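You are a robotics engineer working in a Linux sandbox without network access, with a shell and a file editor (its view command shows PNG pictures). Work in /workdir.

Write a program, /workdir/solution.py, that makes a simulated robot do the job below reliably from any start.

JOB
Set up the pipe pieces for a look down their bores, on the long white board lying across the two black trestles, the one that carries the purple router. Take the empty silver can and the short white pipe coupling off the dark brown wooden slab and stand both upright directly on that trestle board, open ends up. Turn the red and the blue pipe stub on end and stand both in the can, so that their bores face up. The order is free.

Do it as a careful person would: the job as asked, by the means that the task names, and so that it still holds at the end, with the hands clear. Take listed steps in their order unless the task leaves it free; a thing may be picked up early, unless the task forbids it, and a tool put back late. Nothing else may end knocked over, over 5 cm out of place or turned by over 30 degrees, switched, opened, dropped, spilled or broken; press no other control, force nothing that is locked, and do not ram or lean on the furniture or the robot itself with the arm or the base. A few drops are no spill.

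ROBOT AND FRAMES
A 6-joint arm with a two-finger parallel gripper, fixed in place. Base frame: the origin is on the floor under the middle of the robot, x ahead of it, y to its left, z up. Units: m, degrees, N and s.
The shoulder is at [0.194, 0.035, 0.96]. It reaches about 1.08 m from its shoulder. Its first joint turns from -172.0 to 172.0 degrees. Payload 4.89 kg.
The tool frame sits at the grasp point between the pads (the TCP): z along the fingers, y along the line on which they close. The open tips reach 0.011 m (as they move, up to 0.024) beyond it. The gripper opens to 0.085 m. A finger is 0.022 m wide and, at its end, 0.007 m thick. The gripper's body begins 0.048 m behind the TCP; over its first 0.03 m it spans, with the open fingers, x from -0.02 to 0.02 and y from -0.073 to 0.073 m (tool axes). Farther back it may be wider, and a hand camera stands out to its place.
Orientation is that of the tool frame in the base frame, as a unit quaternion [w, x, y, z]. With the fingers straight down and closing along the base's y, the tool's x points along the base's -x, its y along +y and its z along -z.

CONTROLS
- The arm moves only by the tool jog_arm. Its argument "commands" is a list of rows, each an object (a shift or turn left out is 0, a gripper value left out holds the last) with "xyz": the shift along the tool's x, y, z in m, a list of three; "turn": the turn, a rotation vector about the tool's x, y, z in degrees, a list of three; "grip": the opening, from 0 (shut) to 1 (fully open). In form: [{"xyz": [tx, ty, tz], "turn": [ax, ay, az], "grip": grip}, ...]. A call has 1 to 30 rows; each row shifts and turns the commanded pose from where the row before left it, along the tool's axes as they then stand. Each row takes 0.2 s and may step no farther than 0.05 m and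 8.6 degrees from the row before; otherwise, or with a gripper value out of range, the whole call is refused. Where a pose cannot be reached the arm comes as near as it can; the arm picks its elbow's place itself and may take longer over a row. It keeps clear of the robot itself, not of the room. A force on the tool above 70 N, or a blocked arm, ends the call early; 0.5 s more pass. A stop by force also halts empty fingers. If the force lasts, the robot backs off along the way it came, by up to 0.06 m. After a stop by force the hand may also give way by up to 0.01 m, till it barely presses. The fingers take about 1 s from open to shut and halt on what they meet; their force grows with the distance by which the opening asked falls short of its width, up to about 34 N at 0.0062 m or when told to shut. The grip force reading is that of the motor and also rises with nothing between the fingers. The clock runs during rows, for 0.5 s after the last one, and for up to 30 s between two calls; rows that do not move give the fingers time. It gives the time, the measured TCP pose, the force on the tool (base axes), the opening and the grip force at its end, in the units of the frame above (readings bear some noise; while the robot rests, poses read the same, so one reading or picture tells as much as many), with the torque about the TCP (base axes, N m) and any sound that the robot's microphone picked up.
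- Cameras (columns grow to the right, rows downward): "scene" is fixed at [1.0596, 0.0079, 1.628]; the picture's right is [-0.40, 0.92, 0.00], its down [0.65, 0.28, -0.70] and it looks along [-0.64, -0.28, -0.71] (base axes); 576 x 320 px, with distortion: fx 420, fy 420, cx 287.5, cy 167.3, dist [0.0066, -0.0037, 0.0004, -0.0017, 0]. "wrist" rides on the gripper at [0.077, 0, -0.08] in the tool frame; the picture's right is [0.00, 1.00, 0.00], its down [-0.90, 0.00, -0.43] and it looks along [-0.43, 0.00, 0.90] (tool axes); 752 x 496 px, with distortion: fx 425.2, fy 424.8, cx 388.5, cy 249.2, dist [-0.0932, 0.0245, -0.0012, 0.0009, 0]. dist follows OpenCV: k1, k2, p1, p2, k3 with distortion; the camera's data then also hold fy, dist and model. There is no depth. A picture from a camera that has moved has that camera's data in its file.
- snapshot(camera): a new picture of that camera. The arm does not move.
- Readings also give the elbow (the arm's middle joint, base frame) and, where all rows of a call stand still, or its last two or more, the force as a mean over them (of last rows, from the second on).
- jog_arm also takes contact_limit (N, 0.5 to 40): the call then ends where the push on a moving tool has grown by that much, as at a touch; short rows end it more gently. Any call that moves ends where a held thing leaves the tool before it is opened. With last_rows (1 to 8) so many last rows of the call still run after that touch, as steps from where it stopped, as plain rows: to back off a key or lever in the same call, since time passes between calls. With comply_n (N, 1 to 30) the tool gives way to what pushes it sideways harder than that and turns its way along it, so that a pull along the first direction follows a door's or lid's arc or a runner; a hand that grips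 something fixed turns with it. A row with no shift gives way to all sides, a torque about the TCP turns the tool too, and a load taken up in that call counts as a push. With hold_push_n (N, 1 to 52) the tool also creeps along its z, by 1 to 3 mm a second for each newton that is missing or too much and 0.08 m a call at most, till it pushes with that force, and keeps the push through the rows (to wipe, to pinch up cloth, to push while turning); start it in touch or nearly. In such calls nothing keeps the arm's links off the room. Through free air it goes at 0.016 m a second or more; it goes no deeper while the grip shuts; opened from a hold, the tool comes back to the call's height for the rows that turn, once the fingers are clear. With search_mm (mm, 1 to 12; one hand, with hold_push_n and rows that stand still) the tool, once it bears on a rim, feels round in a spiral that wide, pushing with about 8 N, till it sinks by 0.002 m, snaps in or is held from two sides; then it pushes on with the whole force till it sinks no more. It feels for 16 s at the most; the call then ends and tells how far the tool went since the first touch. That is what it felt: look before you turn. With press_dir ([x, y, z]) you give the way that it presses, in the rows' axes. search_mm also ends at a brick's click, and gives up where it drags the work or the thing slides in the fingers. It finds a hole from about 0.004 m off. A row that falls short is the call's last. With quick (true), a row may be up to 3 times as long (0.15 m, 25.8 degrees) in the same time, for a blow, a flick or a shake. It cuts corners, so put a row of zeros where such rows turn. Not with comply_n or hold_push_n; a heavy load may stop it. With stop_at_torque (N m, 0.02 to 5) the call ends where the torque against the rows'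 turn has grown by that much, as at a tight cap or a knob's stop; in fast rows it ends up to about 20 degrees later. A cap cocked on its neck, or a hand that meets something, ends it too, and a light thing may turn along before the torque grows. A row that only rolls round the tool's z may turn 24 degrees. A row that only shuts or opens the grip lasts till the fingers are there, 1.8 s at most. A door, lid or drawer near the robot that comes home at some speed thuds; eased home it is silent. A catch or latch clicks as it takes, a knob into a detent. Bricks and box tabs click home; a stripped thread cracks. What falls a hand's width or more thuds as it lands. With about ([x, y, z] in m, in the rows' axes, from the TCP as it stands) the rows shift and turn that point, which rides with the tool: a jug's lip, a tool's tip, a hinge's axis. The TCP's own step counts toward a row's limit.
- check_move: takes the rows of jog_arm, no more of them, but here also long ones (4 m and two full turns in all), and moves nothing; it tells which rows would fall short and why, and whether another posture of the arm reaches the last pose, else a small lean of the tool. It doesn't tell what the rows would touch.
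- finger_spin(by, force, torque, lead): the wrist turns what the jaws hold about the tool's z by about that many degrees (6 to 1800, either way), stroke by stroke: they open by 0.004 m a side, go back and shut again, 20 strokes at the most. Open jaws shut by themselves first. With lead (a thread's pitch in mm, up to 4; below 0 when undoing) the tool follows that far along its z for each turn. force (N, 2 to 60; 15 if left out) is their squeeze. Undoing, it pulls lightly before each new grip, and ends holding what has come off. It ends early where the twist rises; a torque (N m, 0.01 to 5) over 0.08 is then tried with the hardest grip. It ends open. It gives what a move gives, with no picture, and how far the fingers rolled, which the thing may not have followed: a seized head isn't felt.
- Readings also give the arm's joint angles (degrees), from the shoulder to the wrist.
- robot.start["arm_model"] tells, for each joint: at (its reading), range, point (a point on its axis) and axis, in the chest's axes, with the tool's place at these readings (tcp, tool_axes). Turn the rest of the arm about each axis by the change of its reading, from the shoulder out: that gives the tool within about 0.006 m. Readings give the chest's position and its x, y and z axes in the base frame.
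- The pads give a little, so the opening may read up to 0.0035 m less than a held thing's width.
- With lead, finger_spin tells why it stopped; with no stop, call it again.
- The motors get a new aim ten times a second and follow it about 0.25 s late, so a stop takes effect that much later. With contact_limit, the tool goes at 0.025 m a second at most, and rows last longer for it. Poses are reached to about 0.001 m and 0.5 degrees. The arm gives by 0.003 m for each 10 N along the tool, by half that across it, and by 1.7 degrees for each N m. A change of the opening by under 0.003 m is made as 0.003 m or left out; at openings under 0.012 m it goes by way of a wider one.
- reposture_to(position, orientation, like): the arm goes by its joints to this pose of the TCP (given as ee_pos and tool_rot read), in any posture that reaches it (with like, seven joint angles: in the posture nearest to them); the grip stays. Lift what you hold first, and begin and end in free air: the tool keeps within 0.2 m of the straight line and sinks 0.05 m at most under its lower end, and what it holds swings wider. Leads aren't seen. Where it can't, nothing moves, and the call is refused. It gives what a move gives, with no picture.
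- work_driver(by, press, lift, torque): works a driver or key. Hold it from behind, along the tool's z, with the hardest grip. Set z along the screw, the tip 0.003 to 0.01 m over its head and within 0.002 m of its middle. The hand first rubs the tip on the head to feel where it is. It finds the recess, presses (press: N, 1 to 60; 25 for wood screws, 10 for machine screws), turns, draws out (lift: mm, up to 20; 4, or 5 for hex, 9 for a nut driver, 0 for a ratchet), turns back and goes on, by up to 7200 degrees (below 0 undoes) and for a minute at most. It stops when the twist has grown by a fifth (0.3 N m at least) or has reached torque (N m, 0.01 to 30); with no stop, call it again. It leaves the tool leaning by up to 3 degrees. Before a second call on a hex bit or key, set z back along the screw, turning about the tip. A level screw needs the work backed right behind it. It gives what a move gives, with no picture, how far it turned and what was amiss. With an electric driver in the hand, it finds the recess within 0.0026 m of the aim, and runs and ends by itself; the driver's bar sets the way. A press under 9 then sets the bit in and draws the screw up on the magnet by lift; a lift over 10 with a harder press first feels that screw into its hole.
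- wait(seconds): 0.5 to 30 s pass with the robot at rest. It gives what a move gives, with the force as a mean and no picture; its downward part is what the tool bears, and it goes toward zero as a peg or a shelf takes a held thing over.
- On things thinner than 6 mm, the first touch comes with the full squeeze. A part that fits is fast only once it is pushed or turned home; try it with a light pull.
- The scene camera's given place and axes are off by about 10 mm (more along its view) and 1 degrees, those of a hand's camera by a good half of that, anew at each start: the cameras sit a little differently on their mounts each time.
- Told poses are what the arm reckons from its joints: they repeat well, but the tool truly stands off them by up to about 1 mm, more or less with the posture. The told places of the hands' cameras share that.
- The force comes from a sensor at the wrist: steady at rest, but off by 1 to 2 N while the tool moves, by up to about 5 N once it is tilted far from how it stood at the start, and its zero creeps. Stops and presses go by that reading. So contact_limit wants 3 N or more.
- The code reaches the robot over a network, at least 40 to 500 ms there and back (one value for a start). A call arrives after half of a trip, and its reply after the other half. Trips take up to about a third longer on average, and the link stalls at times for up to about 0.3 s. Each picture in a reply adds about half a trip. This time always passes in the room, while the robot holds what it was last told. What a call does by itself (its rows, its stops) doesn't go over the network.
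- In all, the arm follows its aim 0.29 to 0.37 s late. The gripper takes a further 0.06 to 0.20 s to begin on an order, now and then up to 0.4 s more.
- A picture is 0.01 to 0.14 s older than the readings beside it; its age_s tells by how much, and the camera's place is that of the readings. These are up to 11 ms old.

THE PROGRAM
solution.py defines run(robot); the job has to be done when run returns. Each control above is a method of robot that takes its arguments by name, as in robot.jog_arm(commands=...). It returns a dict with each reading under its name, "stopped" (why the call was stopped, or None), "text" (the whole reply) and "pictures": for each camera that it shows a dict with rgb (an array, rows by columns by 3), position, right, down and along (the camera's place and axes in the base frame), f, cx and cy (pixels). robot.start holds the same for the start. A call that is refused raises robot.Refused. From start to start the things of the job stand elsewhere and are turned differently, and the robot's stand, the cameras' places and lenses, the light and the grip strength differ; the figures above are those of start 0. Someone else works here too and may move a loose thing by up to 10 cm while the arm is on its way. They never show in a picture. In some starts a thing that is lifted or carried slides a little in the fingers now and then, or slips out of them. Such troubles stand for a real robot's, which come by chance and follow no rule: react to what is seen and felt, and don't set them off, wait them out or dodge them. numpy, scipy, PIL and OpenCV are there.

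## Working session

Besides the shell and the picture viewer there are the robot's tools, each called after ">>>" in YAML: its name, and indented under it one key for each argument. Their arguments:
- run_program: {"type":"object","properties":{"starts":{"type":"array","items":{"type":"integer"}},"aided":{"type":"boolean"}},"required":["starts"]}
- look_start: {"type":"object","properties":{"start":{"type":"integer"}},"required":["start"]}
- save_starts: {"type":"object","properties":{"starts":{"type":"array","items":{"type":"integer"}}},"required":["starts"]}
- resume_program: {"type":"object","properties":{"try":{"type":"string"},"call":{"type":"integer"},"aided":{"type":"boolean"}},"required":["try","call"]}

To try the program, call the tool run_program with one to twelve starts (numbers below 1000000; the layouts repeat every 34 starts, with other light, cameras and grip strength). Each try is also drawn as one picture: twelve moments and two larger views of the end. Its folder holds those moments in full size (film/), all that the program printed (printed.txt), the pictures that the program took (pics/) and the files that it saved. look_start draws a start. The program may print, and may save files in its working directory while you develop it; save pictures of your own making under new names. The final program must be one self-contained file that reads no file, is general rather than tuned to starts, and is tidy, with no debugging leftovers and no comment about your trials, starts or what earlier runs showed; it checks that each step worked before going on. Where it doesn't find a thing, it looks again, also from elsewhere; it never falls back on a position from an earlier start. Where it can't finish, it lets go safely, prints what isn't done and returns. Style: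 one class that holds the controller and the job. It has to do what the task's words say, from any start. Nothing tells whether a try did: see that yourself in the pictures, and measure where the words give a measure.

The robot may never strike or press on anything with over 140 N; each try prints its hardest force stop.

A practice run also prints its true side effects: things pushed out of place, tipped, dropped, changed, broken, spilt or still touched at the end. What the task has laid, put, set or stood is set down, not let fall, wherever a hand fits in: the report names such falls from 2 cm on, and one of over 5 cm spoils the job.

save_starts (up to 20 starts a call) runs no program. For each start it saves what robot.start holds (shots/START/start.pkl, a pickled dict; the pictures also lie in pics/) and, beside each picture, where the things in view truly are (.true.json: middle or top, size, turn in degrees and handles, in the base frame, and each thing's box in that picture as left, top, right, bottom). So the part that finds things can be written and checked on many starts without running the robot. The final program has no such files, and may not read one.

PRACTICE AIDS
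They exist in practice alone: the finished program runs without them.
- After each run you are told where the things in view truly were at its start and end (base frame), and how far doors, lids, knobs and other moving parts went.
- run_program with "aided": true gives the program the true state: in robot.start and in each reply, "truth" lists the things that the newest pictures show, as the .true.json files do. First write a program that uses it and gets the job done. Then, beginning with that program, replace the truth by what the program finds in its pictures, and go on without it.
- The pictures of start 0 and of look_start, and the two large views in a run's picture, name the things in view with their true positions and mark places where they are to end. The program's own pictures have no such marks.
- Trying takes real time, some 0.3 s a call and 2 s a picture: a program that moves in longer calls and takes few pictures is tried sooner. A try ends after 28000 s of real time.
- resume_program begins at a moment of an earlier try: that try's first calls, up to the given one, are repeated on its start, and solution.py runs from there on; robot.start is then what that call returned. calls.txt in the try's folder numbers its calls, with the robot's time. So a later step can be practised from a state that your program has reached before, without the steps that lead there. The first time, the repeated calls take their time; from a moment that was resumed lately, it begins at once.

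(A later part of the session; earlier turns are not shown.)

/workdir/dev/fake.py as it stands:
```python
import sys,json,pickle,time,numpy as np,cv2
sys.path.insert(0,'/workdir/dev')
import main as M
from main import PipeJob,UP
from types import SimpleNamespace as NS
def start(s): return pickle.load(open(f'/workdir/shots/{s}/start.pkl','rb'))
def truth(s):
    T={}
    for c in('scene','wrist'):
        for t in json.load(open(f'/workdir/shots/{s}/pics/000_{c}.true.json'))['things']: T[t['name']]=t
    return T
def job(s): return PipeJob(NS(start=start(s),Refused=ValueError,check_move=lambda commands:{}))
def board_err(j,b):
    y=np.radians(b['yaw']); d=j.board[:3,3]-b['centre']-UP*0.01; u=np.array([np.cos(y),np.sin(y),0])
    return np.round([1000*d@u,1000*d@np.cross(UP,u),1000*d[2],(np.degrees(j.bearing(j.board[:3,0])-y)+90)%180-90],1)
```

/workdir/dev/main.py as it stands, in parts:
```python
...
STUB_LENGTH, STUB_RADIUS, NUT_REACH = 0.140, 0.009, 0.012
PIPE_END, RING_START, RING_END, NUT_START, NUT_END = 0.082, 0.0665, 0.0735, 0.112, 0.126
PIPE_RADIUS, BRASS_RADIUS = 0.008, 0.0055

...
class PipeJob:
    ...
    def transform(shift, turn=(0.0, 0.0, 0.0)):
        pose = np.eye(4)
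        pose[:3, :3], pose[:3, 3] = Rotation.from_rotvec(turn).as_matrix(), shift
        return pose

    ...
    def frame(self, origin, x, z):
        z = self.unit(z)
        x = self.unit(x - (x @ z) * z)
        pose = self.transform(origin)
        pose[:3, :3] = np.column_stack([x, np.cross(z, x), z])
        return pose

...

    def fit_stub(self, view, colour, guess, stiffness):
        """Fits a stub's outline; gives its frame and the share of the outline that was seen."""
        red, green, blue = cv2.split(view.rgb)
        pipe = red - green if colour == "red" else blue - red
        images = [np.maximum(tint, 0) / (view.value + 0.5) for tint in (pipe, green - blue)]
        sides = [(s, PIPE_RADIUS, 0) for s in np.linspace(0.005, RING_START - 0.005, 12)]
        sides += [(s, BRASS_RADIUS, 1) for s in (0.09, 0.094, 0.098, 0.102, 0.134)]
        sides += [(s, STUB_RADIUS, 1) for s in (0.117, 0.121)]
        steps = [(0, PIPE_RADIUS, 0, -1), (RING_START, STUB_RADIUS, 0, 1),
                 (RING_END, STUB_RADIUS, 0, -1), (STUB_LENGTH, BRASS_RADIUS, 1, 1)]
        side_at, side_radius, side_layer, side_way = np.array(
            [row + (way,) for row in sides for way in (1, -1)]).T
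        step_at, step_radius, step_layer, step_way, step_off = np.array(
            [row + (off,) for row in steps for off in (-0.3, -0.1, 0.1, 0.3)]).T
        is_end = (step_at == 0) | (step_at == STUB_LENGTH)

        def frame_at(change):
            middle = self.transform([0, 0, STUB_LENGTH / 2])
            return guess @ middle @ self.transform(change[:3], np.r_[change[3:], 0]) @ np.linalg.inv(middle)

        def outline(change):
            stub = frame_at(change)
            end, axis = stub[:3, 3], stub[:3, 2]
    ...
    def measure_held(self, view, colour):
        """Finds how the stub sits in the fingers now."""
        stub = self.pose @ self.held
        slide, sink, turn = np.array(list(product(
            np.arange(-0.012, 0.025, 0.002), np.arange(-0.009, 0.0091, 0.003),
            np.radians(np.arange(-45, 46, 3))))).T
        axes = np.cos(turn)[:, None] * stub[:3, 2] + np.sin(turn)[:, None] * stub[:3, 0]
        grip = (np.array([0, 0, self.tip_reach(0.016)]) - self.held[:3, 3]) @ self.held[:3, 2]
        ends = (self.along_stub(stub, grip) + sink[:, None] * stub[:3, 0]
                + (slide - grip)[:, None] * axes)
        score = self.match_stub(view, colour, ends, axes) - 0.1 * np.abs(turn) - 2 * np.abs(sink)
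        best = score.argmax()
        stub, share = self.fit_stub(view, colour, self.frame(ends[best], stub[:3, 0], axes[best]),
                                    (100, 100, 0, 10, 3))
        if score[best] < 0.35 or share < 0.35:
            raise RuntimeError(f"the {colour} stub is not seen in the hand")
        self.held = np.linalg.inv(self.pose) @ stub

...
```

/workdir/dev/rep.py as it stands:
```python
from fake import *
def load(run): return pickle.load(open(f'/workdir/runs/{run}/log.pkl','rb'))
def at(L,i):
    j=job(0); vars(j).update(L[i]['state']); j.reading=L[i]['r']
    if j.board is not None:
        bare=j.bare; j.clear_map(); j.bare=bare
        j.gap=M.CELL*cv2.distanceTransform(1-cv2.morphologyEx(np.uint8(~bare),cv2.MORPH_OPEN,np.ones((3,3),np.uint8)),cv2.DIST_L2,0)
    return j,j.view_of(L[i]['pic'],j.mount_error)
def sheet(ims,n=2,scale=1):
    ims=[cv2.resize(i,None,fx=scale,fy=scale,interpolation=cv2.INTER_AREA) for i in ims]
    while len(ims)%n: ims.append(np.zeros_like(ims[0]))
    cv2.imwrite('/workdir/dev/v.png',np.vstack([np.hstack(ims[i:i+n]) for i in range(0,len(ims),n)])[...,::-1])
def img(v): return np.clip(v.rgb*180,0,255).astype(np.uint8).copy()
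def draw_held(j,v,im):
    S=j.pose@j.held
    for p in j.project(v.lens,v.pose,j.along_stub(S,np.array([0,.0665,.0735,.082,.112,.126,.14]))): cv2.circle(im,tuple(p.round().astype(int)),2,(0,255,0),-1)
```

```bash
cd /workdir/dev; python - <<'E'
s=open('main.py').read()
def rep(a,b):
    global s
    assert s.count(a)==1,a
    s=s.replace(a,b)
rep("PIPE_RADIUS, BRASS_RADIUS = 0.008, 0.0055","PIPE_RADIUS, BRASS_RADIUS = 0.0079, 0.0057")
rep("(STUB_LENGTH, BRASS_RADIUS, 1, 1)]","(STUB_LENGTH - 0.001, BRASS_RADIUS - 0.001, 1, 1)]")
rep("is_end = (step_at == 0) | (step_at == STUB_LENGTH)","is_end = (step_at < RING_START) | (step_at > RING_END)")
rep('''    def fit_stub(self, view, colour, guess, stiffness):
        """Fits a stub's outline; gives its frame and the share of the outline that was seen."""''','''    def fit_stub(self, view, colour, guess, stiffness, pivot=STUB_LENGTH / 2):
        """Fits a stub's outline; gives its frame and the share of the outline that was seen.

        stiffness holds the three shifts of the pivot and the two turns about it to the guess.
        """''')
rep("middle = self.transform([0, 0, STUB_LENGTH / 2])","middle = self.transform([0, 0, pivot])")
rep('''        stub, share = self.fit_stub(view, colour, self.frame(ends[best], stub[:3, 0], axes[best]),
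                                    (100, 100, 0, 10, 3))
''','''        fits = [self.fit_stub(view, colour, guess, (400, 100, 0, 10, 5), grip)
                for guess in (stub, self.frame(ends[best], stub[:3, 0], axes[best]))]
        stub, share = fits[int(fits[1][1] > fits[0][1] + 0.04)]
''')
open('main.py','w').write(s)
E
cat > t_h3.py <<'E'
from rep import *
import glob
for d in sorted(glob.glob('/workdir/runs/'+sys.argv[1]+'*')):
    run=d.split('/')[-1]; L=load(run); held=None; o=[]
    for i,e in enumerate(L):
        st=e['state']
        if st['held'] is None:
            if held is not None: o.append('|')
            held=None; continue
        j,v=at(L,i)
        if held is not None: j.held=held
        j.measure_held(v,j.holding); held=j.held
        o.append('%.1f/%.0f'%(np.degrees(np.arcsin(held[0,2]))-45,1000*(np.array([0,0,.0239])-held[:3,3])@held[:3,2]))
    print(run[-3:],' '.join(o))
E
python t_h3.py 010
```

```text
206 2.9/26 3.5/26 3.2/26 | 3.6/25 3.2/26 3.4/26 |
207 3.3/25 3.4/25 3.1/24 | 3.0/25 3.0/25 2.8/25 |
210 2.6/26 3.2/25 2.9/26 | 3.0/25 3.2/25 3.4/25 |
211 2.7/25 2.8/25 2.5/25 | 2.9/25 2.8/26 3.2/26 |
213 3.1/24 3.0/24 3.1/24 3.3/25 2.8/24 2.8/24 3.1/24 | 3.1/24 3.6/25 3.6/25 2.8/25 3.0/25 | 3.9/25 3.3/25 3.0/25 |
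214 2.7/26 3.1/27 3.2/26 | 2.2/24 2.3/25 2.7/25 |
215 2.6/26 1.7/27 1.5/27 | 0.8/26 0.0/27 0.0/27 0.4/27 |
217 3.1/26 1.4/26 1.2/26 | -1.3/26 -2.4/25 -2.1/25 |
220 2.4/25 2.8/25 2.6/25 | 2.7/24 2.5/25 2.7/25 |
229 2.6/25 4.4/25 2.8/25 2.9/25 2.8/25 | 2.7/25 2.4/26 2.8/25 |
233 0.2/26 0.8/25 0.4/25 | 3.6/26 3.0/27 3.3/27 |
237 2.8/25 3.1/25 3.0/25 | 2.2/25 2.5/25 2.8/25 |
```

```bash
cd /workdir/dev; sed -i 's/(STUB_LENGTH - 0.001, BRASS_RADIUS - 0.001, 1, 1)\]/(STUB_LENGTH + 0.0006, BRASS_RADIUS + 0.0006, 1, 1)]/' main.py; python t_h3.py 010
```

```text
206 0.6/26 1.1/26 0.9/26 | 1.4/25 0.9/26 1.1/26 |
207 1.0/25 1.1/25 0.8/24 | 0.7/25 0.7/25 0.5/25 |
210 0.4/26 0.8/25 0.6/26 | 0.6/25 1.0/25 1.1/25 |
211 0.5/25 0.6/25 0.3/24 | 0.7/25 0.8/26 1.1/25 |
213 3.1/24 3.0/24 3.1/24 3.3/25 2.8/24 2.8/24 3.1/24 | 3.1/24 3.6/25 3.6/25 2.8/25 3.0/25 | 3.9/25 3.3/25 3.0/25 |
214 0.5/26 0.6/26 0.9/26 | 0.0/24 -0.2/25 0.2/25 |
215 0.3/26 -0.5/27 -0.8/27 | -1.5/26 -2.2/27 -2.2/27 -1.8/27 |
217 0.8/26 -0.8/26 -1.0/26 | -3.4/26 -4.7/25 -4.3/25 |
220 0.2/25 0.5/25 0.3/25 | 0.4/24 0.4/25 0.3/25 |
229 0.3/25 4.4/25 3.0/25 3.3/25 2.8/25 | 0.4/25 2.7/26 2.6/25 |
233 -2.1/26 -1.5/25 -1.8/25 | 1.3/26 0.9/27 1.1/27 |
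237 0.5/25 0.7/25 0.5/25 | -0.2/25 0.1/25 0.5/25 |
```

```bash
cd /workdir/dev; sed -i 's/(400, 100, 0, 10, 5), grip)/(600, 100, 0, 10, 25), grip)/' main.py; python t_h3.py 010 | egrep "^(213|215|217|229|233|206)"; python t_h2.py | egrep "^(213|229|206|237)" | cut -c1-120
```

```text
206 0.6/26 1.1/26 0.9/26 | 1.4/25 0.9/26 1.1/26 |
213 2.8/24 3.0/24 3.0/24 3.2/25 2.9/24 2.8/24 3.0/24 | 2.7/24 3.2/25 3.4/25 3.1/25 3.1/25 | 3.8/25 3.5/25 3.2/25 |
215 0.3/26 -0.5/27 -0.8/27 | -1.5/26 -2.2/27 -2.1/27 -1.9/27 |
217 0.8/26 -0.8/26 -1.0/26 | -3.4/26 -4.6/25 -4.3/25 |
229 0.3/25 3.8/25 3.3/25 0.5/25 0.5/25 | 0.4/25 1.7/26 0.5/25 |
233 -2.0/26 -1.5/25 -1.8/25 | 1.3/26 1.0/27 1.1/27 |
206 12 red narrower [-2.2 -1.9 -0.8 -0.5 -0.5 -0.9] steps [-2.875  0.75   0.    -2.625] [0.082 0.079 0.085 0.061] [-0.01
206 18 blu narrower [  1.5  -0.8  -0.8  -1.2 -12.   -1. ] steps [-0.25  -1.125  2.125 -5.625] [0.066 0.115 0.109 0.039] 
213 15 red narrower [-3.5  0.   0.2 -0.2 -0.2 -0.2] steps [ 5.25  -0.625  1.5    2.75 ] [0.095 0.089 0.086 0.022] [-0.01
213 25 red narrower [-2.8 -1.4  0.   0.   0.2 -0.1] steps [3.625 0.875 0.25  3.   ] [0.091 0.087 0.084 0.029] [-0.0184  
213 35 blu narrower [ 2.   0.5  0.2  0.  -0.2 -0.4] steps [ 2.5    2.125 -0.25   1.5  ] [0.102 0.118 0.106 0.054] [-0.01
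229 12 red narrower [-0.2  0.2  0.1  0.5 -0.2  0.1] steps [-0.5    0.5    0.125 -1.125] [0.086 0.082 0.084 0.057] [-0.01
229 20 blu narrower [ 0.2  0.8  0.  -0.1 -1.5  0. ] steps [ 0.    -0.5    1.375 -2.875] [0.095 0.105 0.114 0.06 ] [-0.01
237 14 red narrower [-2.2 -0.1 -0.1  0.  -0.2  0. ] steps [-0.75  0.75  0.25 -1.5 ] [0.077 0.077 0.072 0.05 ] [-0.0184 -
237 22 blu narrower [-6.8 -1.2 -0.4 -0.1  0.2 -0.1] steps [-1.   0.5  0.  -1. ] [0.099 0.106 0.112 0.057] [-0.0184 -0.00
```

```bash
cd /workdir; wc -l dev/main.py; sed -n 1,420p dev/main.py
```

```text
1289 dev/main.py
"""Stands the can and the coupling on the trestle board, and both pipe stubs in the can."""
from itertools import product
from types import SimpleNamespace

import cv2
import numpy as np
from scipy.ndimage import gaussian_filter1d, map_coordinates
from scipy.optimize import least_squares
from scipy.spatial.transform import Rotation

UP = np.array([0.0, 0.0, 1.0])

# Measures of the things, in m. A stub is measured from the open end of its plastic pipe.
BOARD_LENGTH, BOARD_WIDTH = 1.55, 0.30
SLAB_HEIGHT = 0.03
ROUTER_RADIUS, ROUTER_HEIGHT, ROUTER_WAIST = 0.085, 0.25, 0.125
TUBES = {
    "can": SimpleNamespace(radius=0.040, bore=0.0376, height=0.120, grip_depth=0.021),
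    "coupling": SimpleNamespace(radius=0.028, bore=0.0245, height=0.045, grip_depth=0.012),
}
CAN_FLOOR = 0.004
STUBS = ("red", "blue")
STUB_LENGTH, STUB_RADIUS, NUT_REACH = 0.140, 0.009, 0.012
PIPE_END, RING_START, RING_END, NUT_START, NUT_END = 0.082, 0.0665, 0.0735, 0.112, 0.126
PIPE_RADIUS, BRASS_RADIUS = 0.0079, 0.0057

# Hue, its allowed spread (degrees) and the least saturation, with the board taken as white.
COLOURS = {"red": (3, 11, 0.36), "blue": (220, 20, 0.33), "brass": (42, 11, 0.38),
           "purple": (292, 22, 0.18)}

# The hand. PAD_EDGES are straight pieces of an open pad's outline, in the tool frame.
FULL_OPENING = 0.085
PAD_EDGES = (((0.011, 0.0472, 0.008), (0.011, 0.0438, 0.008), 6),
             ((0.0055, 0.0425, 0.0113), (-0.005, 0.0425, 0.0113), 8),
             ((-0.0108, 0.0425, 0.003), (-0.0108, 0.0425, -0.012), 12),
             ((0.011, 0.0491, 0.0015), (0.011, 0.0491, 0.006), 5))

# A grip on a stub: the finger tips' distance from its open end, their slant in degrees, and the
# way that they point along it. END_GRIP is the one in which a stub can be stood in the can.
END_GRIP = (0.025, 45, 1)
OTHER_GRIPS = tuple(product((0.048, 0.033, 0.119, 0.018), (90, 75, 60, 45), (1, -1)))
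STUB_OPENINGS, RELEASE_OPENING = (0.038, 0.028), 0.024

SURVEY_HEIGHT, LOOK_HEIGHT = 0.48, 0.32     # of the hand camera over what it looks at
LOOK_TURNS = (0.0, 0.7, -0.7)               # sides to look from, in radians
HOVER = 0.055                               # height over a grasp from which the last look is taken
CELL = 0.002                                # cell size of the map of the board
ATTEMPTS = 6


class PipeJob:
    """Controller and job. A step that cannot go on raises RuntimeError and is then begun anew."""

    def __init__(self, robot):
        self.robot = robot
        self.reading = robot.start
        self.read_arm_model(robot.start)
        wrist = robot.start["pictures"]["wrist"]
        self.told_mount = np.linalg.inv(self.pose) @ self.camera_pose(wrist)
        self.mount_error = np.eye(4)
        self.white = np.full(3, 150.0)
        self.board = None       # pose of the middle of the board's top, x along its length
        self.cells = None       # points of the map, and for each whether it is bare board
        self.bare = None
        self.slope = None       # how steeply each cell was last seen
        self.gap = None         # each cell's distance from the nearest low obstacle
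        self.router = None
        self.rims = {}          # middle of the upper rim of can and coupling
        self.lying = {}         # frames of lying stubs: origin at the open end, z toward the brass
        self.standing = {}      # tops of the stubs in the can, from the can's axis
        self.feet = {}          # where their feet were set down, from the can's axis
        self.places = {}        # where each thing was last seen or let go
        self.holding = None     # name of the thing in the hand
        self.taken_at = None    # tool pose in which it was taken
        self.held = None        # frame of the stub in the hand, in the tool frame
        self.touches = 0        # how often the hand has gone down for a thing

    # ---------------------------------------------------------------- geometry

    @staticmethod
    def unit(vector):
        return vector / np.linalg.norm(vector, axis=-1, keepdims=True)

    @staticmethod
    def heading(angle):
        return np.stack([np.cos(angle), np.sin(angle), np.zeros_like(angle)], -1)

    @staticmethod
    def bearing(vector):
        return np.arctan2(vector[1], vector[0])

    @staticmethod
    def transform(shift, turn=(0.0, 0.0, 0.0)):
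        pose = np.eye(4)
        pose[:3, :3], pose[:3, 3] = Rotation.from_rotvec(turn).as_matrix(), shift
        return pose

    @staticmethod
    def shifted(pose, shift):
        pose = pose.copy()
        pose[:3, 3] += shift
        return pose

    @staticmethod
    def placed(pose, points):
        return points @ pose[:3, :3].T + pose[:3, 3]

    def frame(self, origin, x, z):
        z = self.unit(z)
        x = self.unit(x - (x @ z) * z)
        pose = self.transform(origin)
        pose[:3, :3] = np.column_stack([x, np.cross(z, x), z])
        return pose

    def slanted(self, origin, ahead, slant, up=UP):
        """Tool pose with the fingers toward ahead, slant degrees down, the camera over them."""
        cos, sin = np.cos(np.radians(slant)), np.sin(np.radians(slant))
        return self.frame(origin, sin * ahead + cos * up, cos * ahead - sin * up)

    @staticmethod
    def segment_distance(points, start, end):
        line = end - start
        share = np.clip((points - start) @ line / (line @ line), 0, 1)
        return np.linalg.norm(points - start - share[..., None] * line, axis=-1)

    @property
    def level(self):
        return self.board[2, 3]

    def on_board(self, points):
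        """Points in the board's frame."""
        return self.placed(np.linalg.inv(self.board), points)

    def edge_distance(self, points):
        local = np.abs(self.on_board(points))
        return np.minimum(BOARD_LENGTH / 2 - local[..., 0], BOARD_WIDTH / 2 - local[..., 1])

    @staticmethod
    def along_stub(stub, distance):
        return stub[:3, 3] + np.multiply.outer(distance, stub[:3, 2])

    # ---------------------------------------------------------------- the arm

    @property
    def pose(self):
        w, x, y, z = self.reading["tool_rot"]
        return self.transform(self.reading["ee_pos"], Rotation.from_quat([x, y, z, w]).as_rotvec())

    def read_arm_model(self, start):
        model = start["arm_model"]
        used = [i for i, axis in enumerate(model["axis"]) if np.any(axis)]
        chest = np.array(start["chest axes"])
        self.home = np.radians(model["at"])[used]
        self.home_pose = self.pose
        self.joint_points = np.array(model["point"])[used] @ chest + start["chest position"]
        self.joint_axes = self.unit(np.array(model["axis"])[used] @ chest)
        self.joint_range = np.radians(model["range"])[used] + np.radians([4, -4])
        self.joint_range[2] = np.radians([14, 150])     # neither stretched out nor folded up
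        self.joint_range[4] = np.radians([20, 160])     # the wrist's axes stay out of line

    def outward(self, point):
        """Bearing of a point from the arm's first axis."""
        return self.bearing(point - self.joint_points[0])

    def radius_of(self, points):
        return np.linalg.norm((points - self.joint_points[0])[..., :2], axis=-1)

    def forward(self, joints):
        """Tool pose, and each joint's point and axis."""
        turns = Rotation.from_rotvec(self.joint_axes * (joints - self.home)[:, None]).as_matrix()
        motion, points, axes = np.eye(4), [], []
        for turn, point, axis in zip(turns, self.joint_points, self.joint_axes):
            points.append(self.placed(motion, point))
            axes.append(motion[:3, :3] @ axis)
            motion[:3, 3] += motion[:3, :3] @ (point - turn @ point)
            motion[:3, :3] = motion[:3, :3] @ turn
        return motion @ self.home_pose, np.array(points), np.array(axes)

    def inverse(self, pose, seed=None, strict=True):
        """Joint angles for a tool pose, or None if it is out of reach."""
        joints = self.home.copy() if seed is None else seed.copy()
        if seed is None:
            swing = self.outward(pose[:3, 3]) - self.outward(self.home_pose[:3, 3])
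            joints[0] += (swing + np.pi) % (2 * np.pi) - np.pi
            x = self.forward(joints)[0][:3, 0]
            joints[5] -= np.arctan2(x @ pose[:3, 1], x @ pose[:3, 0])
        for _ in range(30):
            now, points, axes = self.forward(joints)
            turn = Rotation.from_matrix(pose[:3, :3] @ now[:3, :3].T).as_rotvec()
            error = np.r_[pose[:3, 3] - now[:3, 3], 0.3 * turn]
            if np.linalg.norm(error) < 1e-4:
                joints[5] = (joints[5] + np.pi) % (2 * np.pi) - np.pi
                inside = (joints > self.joint_range[:, 0]) & (joints < self.joint_range[:, 1])
                return joints if inside.all() or not strict else None
            slope = np.vstack([np.cross(axes, now[:3, 3] - points).T, 0.3 * axes.T])
            step = np.linalg.solve(slope.T @ slope + 1e-4 * np.eye(6), slope.T @ error)
            joints += step * min(1.0, 0.5 / np.abs(step).max())
            joints[2], joints[4] = max(joints[2], 0.03), np.clip(joints[4], 0.1, 3.0)
        return None

    # ---------------------------------------------------------------- room to move

    @staticmethod
    def tip_reach(opening):
        """How far the finger tips stand beyond the TCP."""
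        return np.sqrt(0.06 ** 2 - (opening / 2 - 0.005) ** 2) - 0.036

    def hand_balls(self, opening):
        """The hand as balls (x, y, z, radius) in the tool frame."""
        pad, tip = opening / 2, self.tip_reach(opening)
        finger = [(x, pad + y, tip - z, 0.002) for x, y, z in
                  product((-0.009, 0, 0.009), (0.002, 0.0055), np.linspace(0.003, 0.035, 7))]
        finger += [(x, pad + 0.009, tip - z, 0.005) for x, z in
                   product((-0.003, 0.003), (0.012, 0.02, 0.028))]
        finger += [(x, pad + 0.013, tip - 0.044, 0.011) for x in (-0.005, 0.005)]
        finger += [(0, pad + 0.015, tip - 0.062, 0.018), (0, 0.033 + pad / 2, -0.065, 0.02)]
        body = [(0, 0, -0.065, 0.022), (0, 0, -0.11, 0.045), (0, 0, -0.15, 0.045),
                (0, 0, -0.195, 0.048), (0.083, 0, -0.093, 0.028), (0.055, 0, -0.115, 0.015),
                (-0.042, 0, -0.11, 0.03)]
        return np.vstack([finger, np.array(finger) * [1, -1, 1, 1], body])

    def body_balls(self, pose, joints, opening):
        """Hand, held stub, wrist and forearm as balls in the base frame."""
        balls = self.hand_balls(opening)
        if self.held is not None:
            spine = self.along_stub(self.held, np.linspace(0.005, STUB_LENGTH - 0.005, 12))
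            balls = np.vstack([balls, np.c_[spine, np.full(len(spine), STUB_RADIUS)]])
        points = self.forward(joints)[1]
        arm = np.vstack([points[4], np.linspace(points[3], points[2], 6)])
        return (np.vstack([self.placed(pose, balls[:, :3]), arm]),
                np.r_[balls[:, 3], 0.07, 0.07, np.full(5, 0.06)])

    def tall_things(self):
        """Upright cylinders by name: a point on the axis, the radius, the top's height."""
        things = {name: (rim, TUBES[name].radius, rim[2]) for name, rim in self.rims.items()}
        if self.standing and "can" in things:
            rim, radius, top = things["can"]
            things["can"] = (rim, radius + 0.004, top + 0.025)
        if self.router is not None:
            things["router"] = (self.router, ROUTER_RADIUS, self.level + ROUTER_HEIGHT)
        return things

    def room_from_tall(self, points, skip):
        room = np.full(points.shape[:-1], np.inf)
        for name, (centre, radius, top) in self.tall_things().items():
            if name != skip:
                beside = np.linalg.norm((points - centre)[..., :2], axis=-1) - radius
                room = np.minimum(room, np.hypot(np.maximum(beside, 0),
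                                                 np.maximum(points[..., 2] - top, 0)))
        return room

    def room(self, points, skip=None):
        """Each point's distance from the nearest thing on the board, but for the one skipped."""
        local = self.on_board(points)
        cell = (local[..., :2] + [BOARD_LENGTH / 2, BOARD_WIDTH / 2]) / CELL
        gap = map_coordinates(self.gap, [cell[..., 1], cell[..., 0]], order=1, mode="nearest")
        gap = np.hypot(gap, np.maximum(-self.edge_distance(points), 0))
        room = np.hypot(gap, np.maximum(local[..., 2] - SLAB_HEIGHT, 0))
        room = np.minimum(room, self.room_from_tall(points, skip))
        for name, stub in self.lying.items():
            if name != skip:
                ends = self.along_stub(stub, np.array([0, STUB_LENGTH]))
                room = np.minimum(room, self.segment_distance(points, *ends) - STUB_RADIUS)
        return room

    def clearance(self, pose, opening, skip=None):
        """Least distance of the robot from the things at a pose; -1 if that is out of reach."""
        joints = self.inverse(pose)
        if joints is None:
            return -1.0
        points, radii = self.body_balls(pose, joints, opening)
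        return (self.room(points, skip) - radii).min()

    # ---------------------------------------------------------------- moving

    def rows_through(self, poses):
        rows = []
        for start, end in zip([self.pose] + poses, poses):
            step = np.linalg.inv(start) @ end
            turn = Rotation.from_matrix(step[:3, :3]).as_rotvec(degrees=True)
            rows.append({"xyz": step[:3, 3].tolist(), "turn": turn.tolist()})
        return rows

    def follow(self, poses, touch=None):
        """Goes through the poses. Tells whether a touch of that many N ended the move."""
        limit = {"contact_limit": touch} if touch else {}
        for first in range(0, len(poses), 30):
            part = poses[first:first + 30]
            self.reading = self.robot.jog_arm(commands=self.rows_through(part), **limit)
            stopped = self.reading["stopped"]
            if stopped and touch and "as much as was asked" in stopped:
                return True
            if stopped:
                raise RuntimeError(stopped)
            if np.linalg.norm(self.pose[:3, 3] - part[-1][:3, 3]) > 0.008:
                raise RuntimeError("the arm fell short of its aim")
        return False

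    def glide(self, goal, step=0.02, touch=None):
        """Goes straight to a near pose, in rows of that length."""
        start = self.pose
        way = goal[:3, 3] - start[:3, 3]
        turn = Rotation.from_matrix(goal[:3, :3] @ start[:3, :3].T).as_rotvec()
        count = int(max(np.linalg.norm(way) / step, np.linalg.norm(turn) / 0.06)) + 1
        poses = []
        for share in np.arange(1, count + 1) / count:
            pose = self.shifted(start, share * way)
            pose[:3, :3] = Rotation.from_rotvec(share * turn).as_matrix() @ start[:3, :3]
            poses.append(pose)
        return self.follow(poses, touch)

    def rise(self, height, step=0.02):
        """Goes up by that height, or by as much of it as is in reach."""
        for share in (1.0, 0.7, 0.4):
            goal = self.shifted(self.pose, share * height * UP)
            if self.inverse(goal) is not None:
                break
        self.glide(goal, step)

    def feel_down(self, goal, beyond=0.008):
        """Goes down till the tool touches, slowly near the goal. Gives its height over the goal."""
        touched = False
        if self.pose[2, 3] - goal[2, 3] > 0.007:
            touched = self.glide(self.shifted(goal, 0.005 * UP), 0.005, touch=4)
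        if not touched:
            self.glide(self.shifted(goal, -beyond * UP), 0.001, touch=3)
        return self.pose[2, 3] - goal[2, 3]

    def set_opening(self, opening):
        self.reading = self.robot.jog_arm(commands=[{"grip": opening / FULL_OPENING}])

    def leg(self, start, end, step):
        """Poses and joint angles between two such pairs: on a line if in reach, else by joints."""
        way, change = end[0][:3, 3] - start[0][:3, 3], end[1] - start[1]
        wrist_turn = np.abs(change[[0, 4, 5]]).sum() + abs(change[1] + change[2] - change[3])
        count = int(max(np.linalg.norm(way) / step, wrist_turn / 0.125,
                        np.abs(change).max() / 0.1)) + 1
        line, arc = [], []
        for share in np.arange(1, count + 1) / count:
            joints = start[1] + share * change
            pose = self.forward(joints)[0]
            arc.append((pose, joints))
            pose = self.shifted(pose, start[0][:3, 3] + share * way - pose[:3, 3])
            line.append((pose, self.inverse(pose, joints)))
        if all(joints is not None for _, joints in line):
            return line
        corners = np.array([start[0][:3, 3]] + [pose[:3, 3] for pose, _ in arc])
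        longest = np.linalg.norm(np.diff(corners, axis=0), axis=1).max()
        shares = np.linspace(0, 1, int(count * max(1.0, longest / step)) + 2)[1:]
        return [(self.forward(start[1] + s * change)[0], start[1] + s * change) for s in shares]

    def route(self, goal, descent=0.0):
        """A way to the goal that keeps clear of the things and ends with that descent, or None."""
        def free(pose, joints):
            points, radii = self.body_balls(pose, joints, self.reading["width"])
            return (np.minimum(self.room(points), points[:, 2] - self.level) - radii).min()

        def raised(pair, height):
            pose = self.shifted(pair[0], height * UP)
            return pose, self.inverse(pose) if height else pair[1]

        start = (self.pose, self.inverse(self.pose, strict=False))
        end = (goal, self.inverse(goal))
        if start[1] is None or end[1] is None:
            return None
        ends = [(pose[:3, 3], free(pose, joints) - 0.003) for pose, joints in (start, end)]

        def is_clear(pose, joints):
            margins = [room + 0.2 * np.linalg.norm(pose[:3, 3] - point) for point, room in ends]
            return free(pose, joints) >= min(0.03, *margins)

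        step = 0.04 if self.held is None else 0.025
        heights = (0, 0.03, 0.06, 0.1, 0.16, 0.24)
        for first, last in sorted(product(heights, heights), key=lambda h: (h[1] < descent, sum(h))):
            stops = [start] + [raised(start, first)] * (first > 0)
            stops += [raised(end, last)] * (last > 0) + [end]
            if any(joints is None for _, joints in stops):
                continue
            way = [pair for a, b in zip(stops, stops[1:]) for pair in self.leg(a, b, step)]
            if all(is_clear(*pair) for pair in way):
                poses = [pose for pose, _ in way]
                coarse = poses[::-(len(poses) // 30 + 1)][::-1]
                if "would fall short" not in self.robot.check_move(commands=self.rows_through(coarse)):
                    return poses
        return None

    def travel(self, goal, descent=0.0):
        way = self.route(goal, descent)
        if way is None:
            raise RuntimeError("there is no clear way for the arm")
        self.follow(way)

    # ---------------------------------------------------------------- pictures

    def camera_pose(self, picture):
        return self.frame(picture["position"], np.array(picture["right"]), np.array(picture["along"]))

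    def view_of(self, picture, mount_error=np.eye(4)):
        """A picture without its distortion, in parts of the board's white, with its camera."""
        lens = np.array([[picture["f"], 0, picture["cx"]],
                         [0, picture.get("fy", picture["f"]), picture["cy"]], [0, 0, 1]])
        rgb = cv2.undistort(picture["rgb"], lens, np.array(picture.get("dist", np.zeros(5))))
        rgb = cv2.GaussianBlur((rgb / self.white).astype(np.float32), (0, 0), 0.8)
        view = SimpleNamespace(lens=lens, pose=self.camera_pose(picture) @ mount_error, rgb=rgb,
                               grey=rgb.mean(axis=2), opening=self.reading["width"])
        view.hue, view.saturation, view.value = cv2.split(cv2.cvtColor(rgb, cv2.COLOR_RGB2HSV))
        return view

    def snapshot(self):
        return self.robot.snapshot(camera="wrist")["pictures"]["wrist"]

    def see(self):
        return self.view_of(self.snapshot(), self.mount_error)

    @staticmethod
    def project(lens, camera, points):
        seen = (points - camera[:3, 3]) @ (camera[:3, :3] @ lens.T)
        return seen[..., :2] / np.maximum(seen[..., 2:], 1e-3)

    def sample(self, view, image, points):
```

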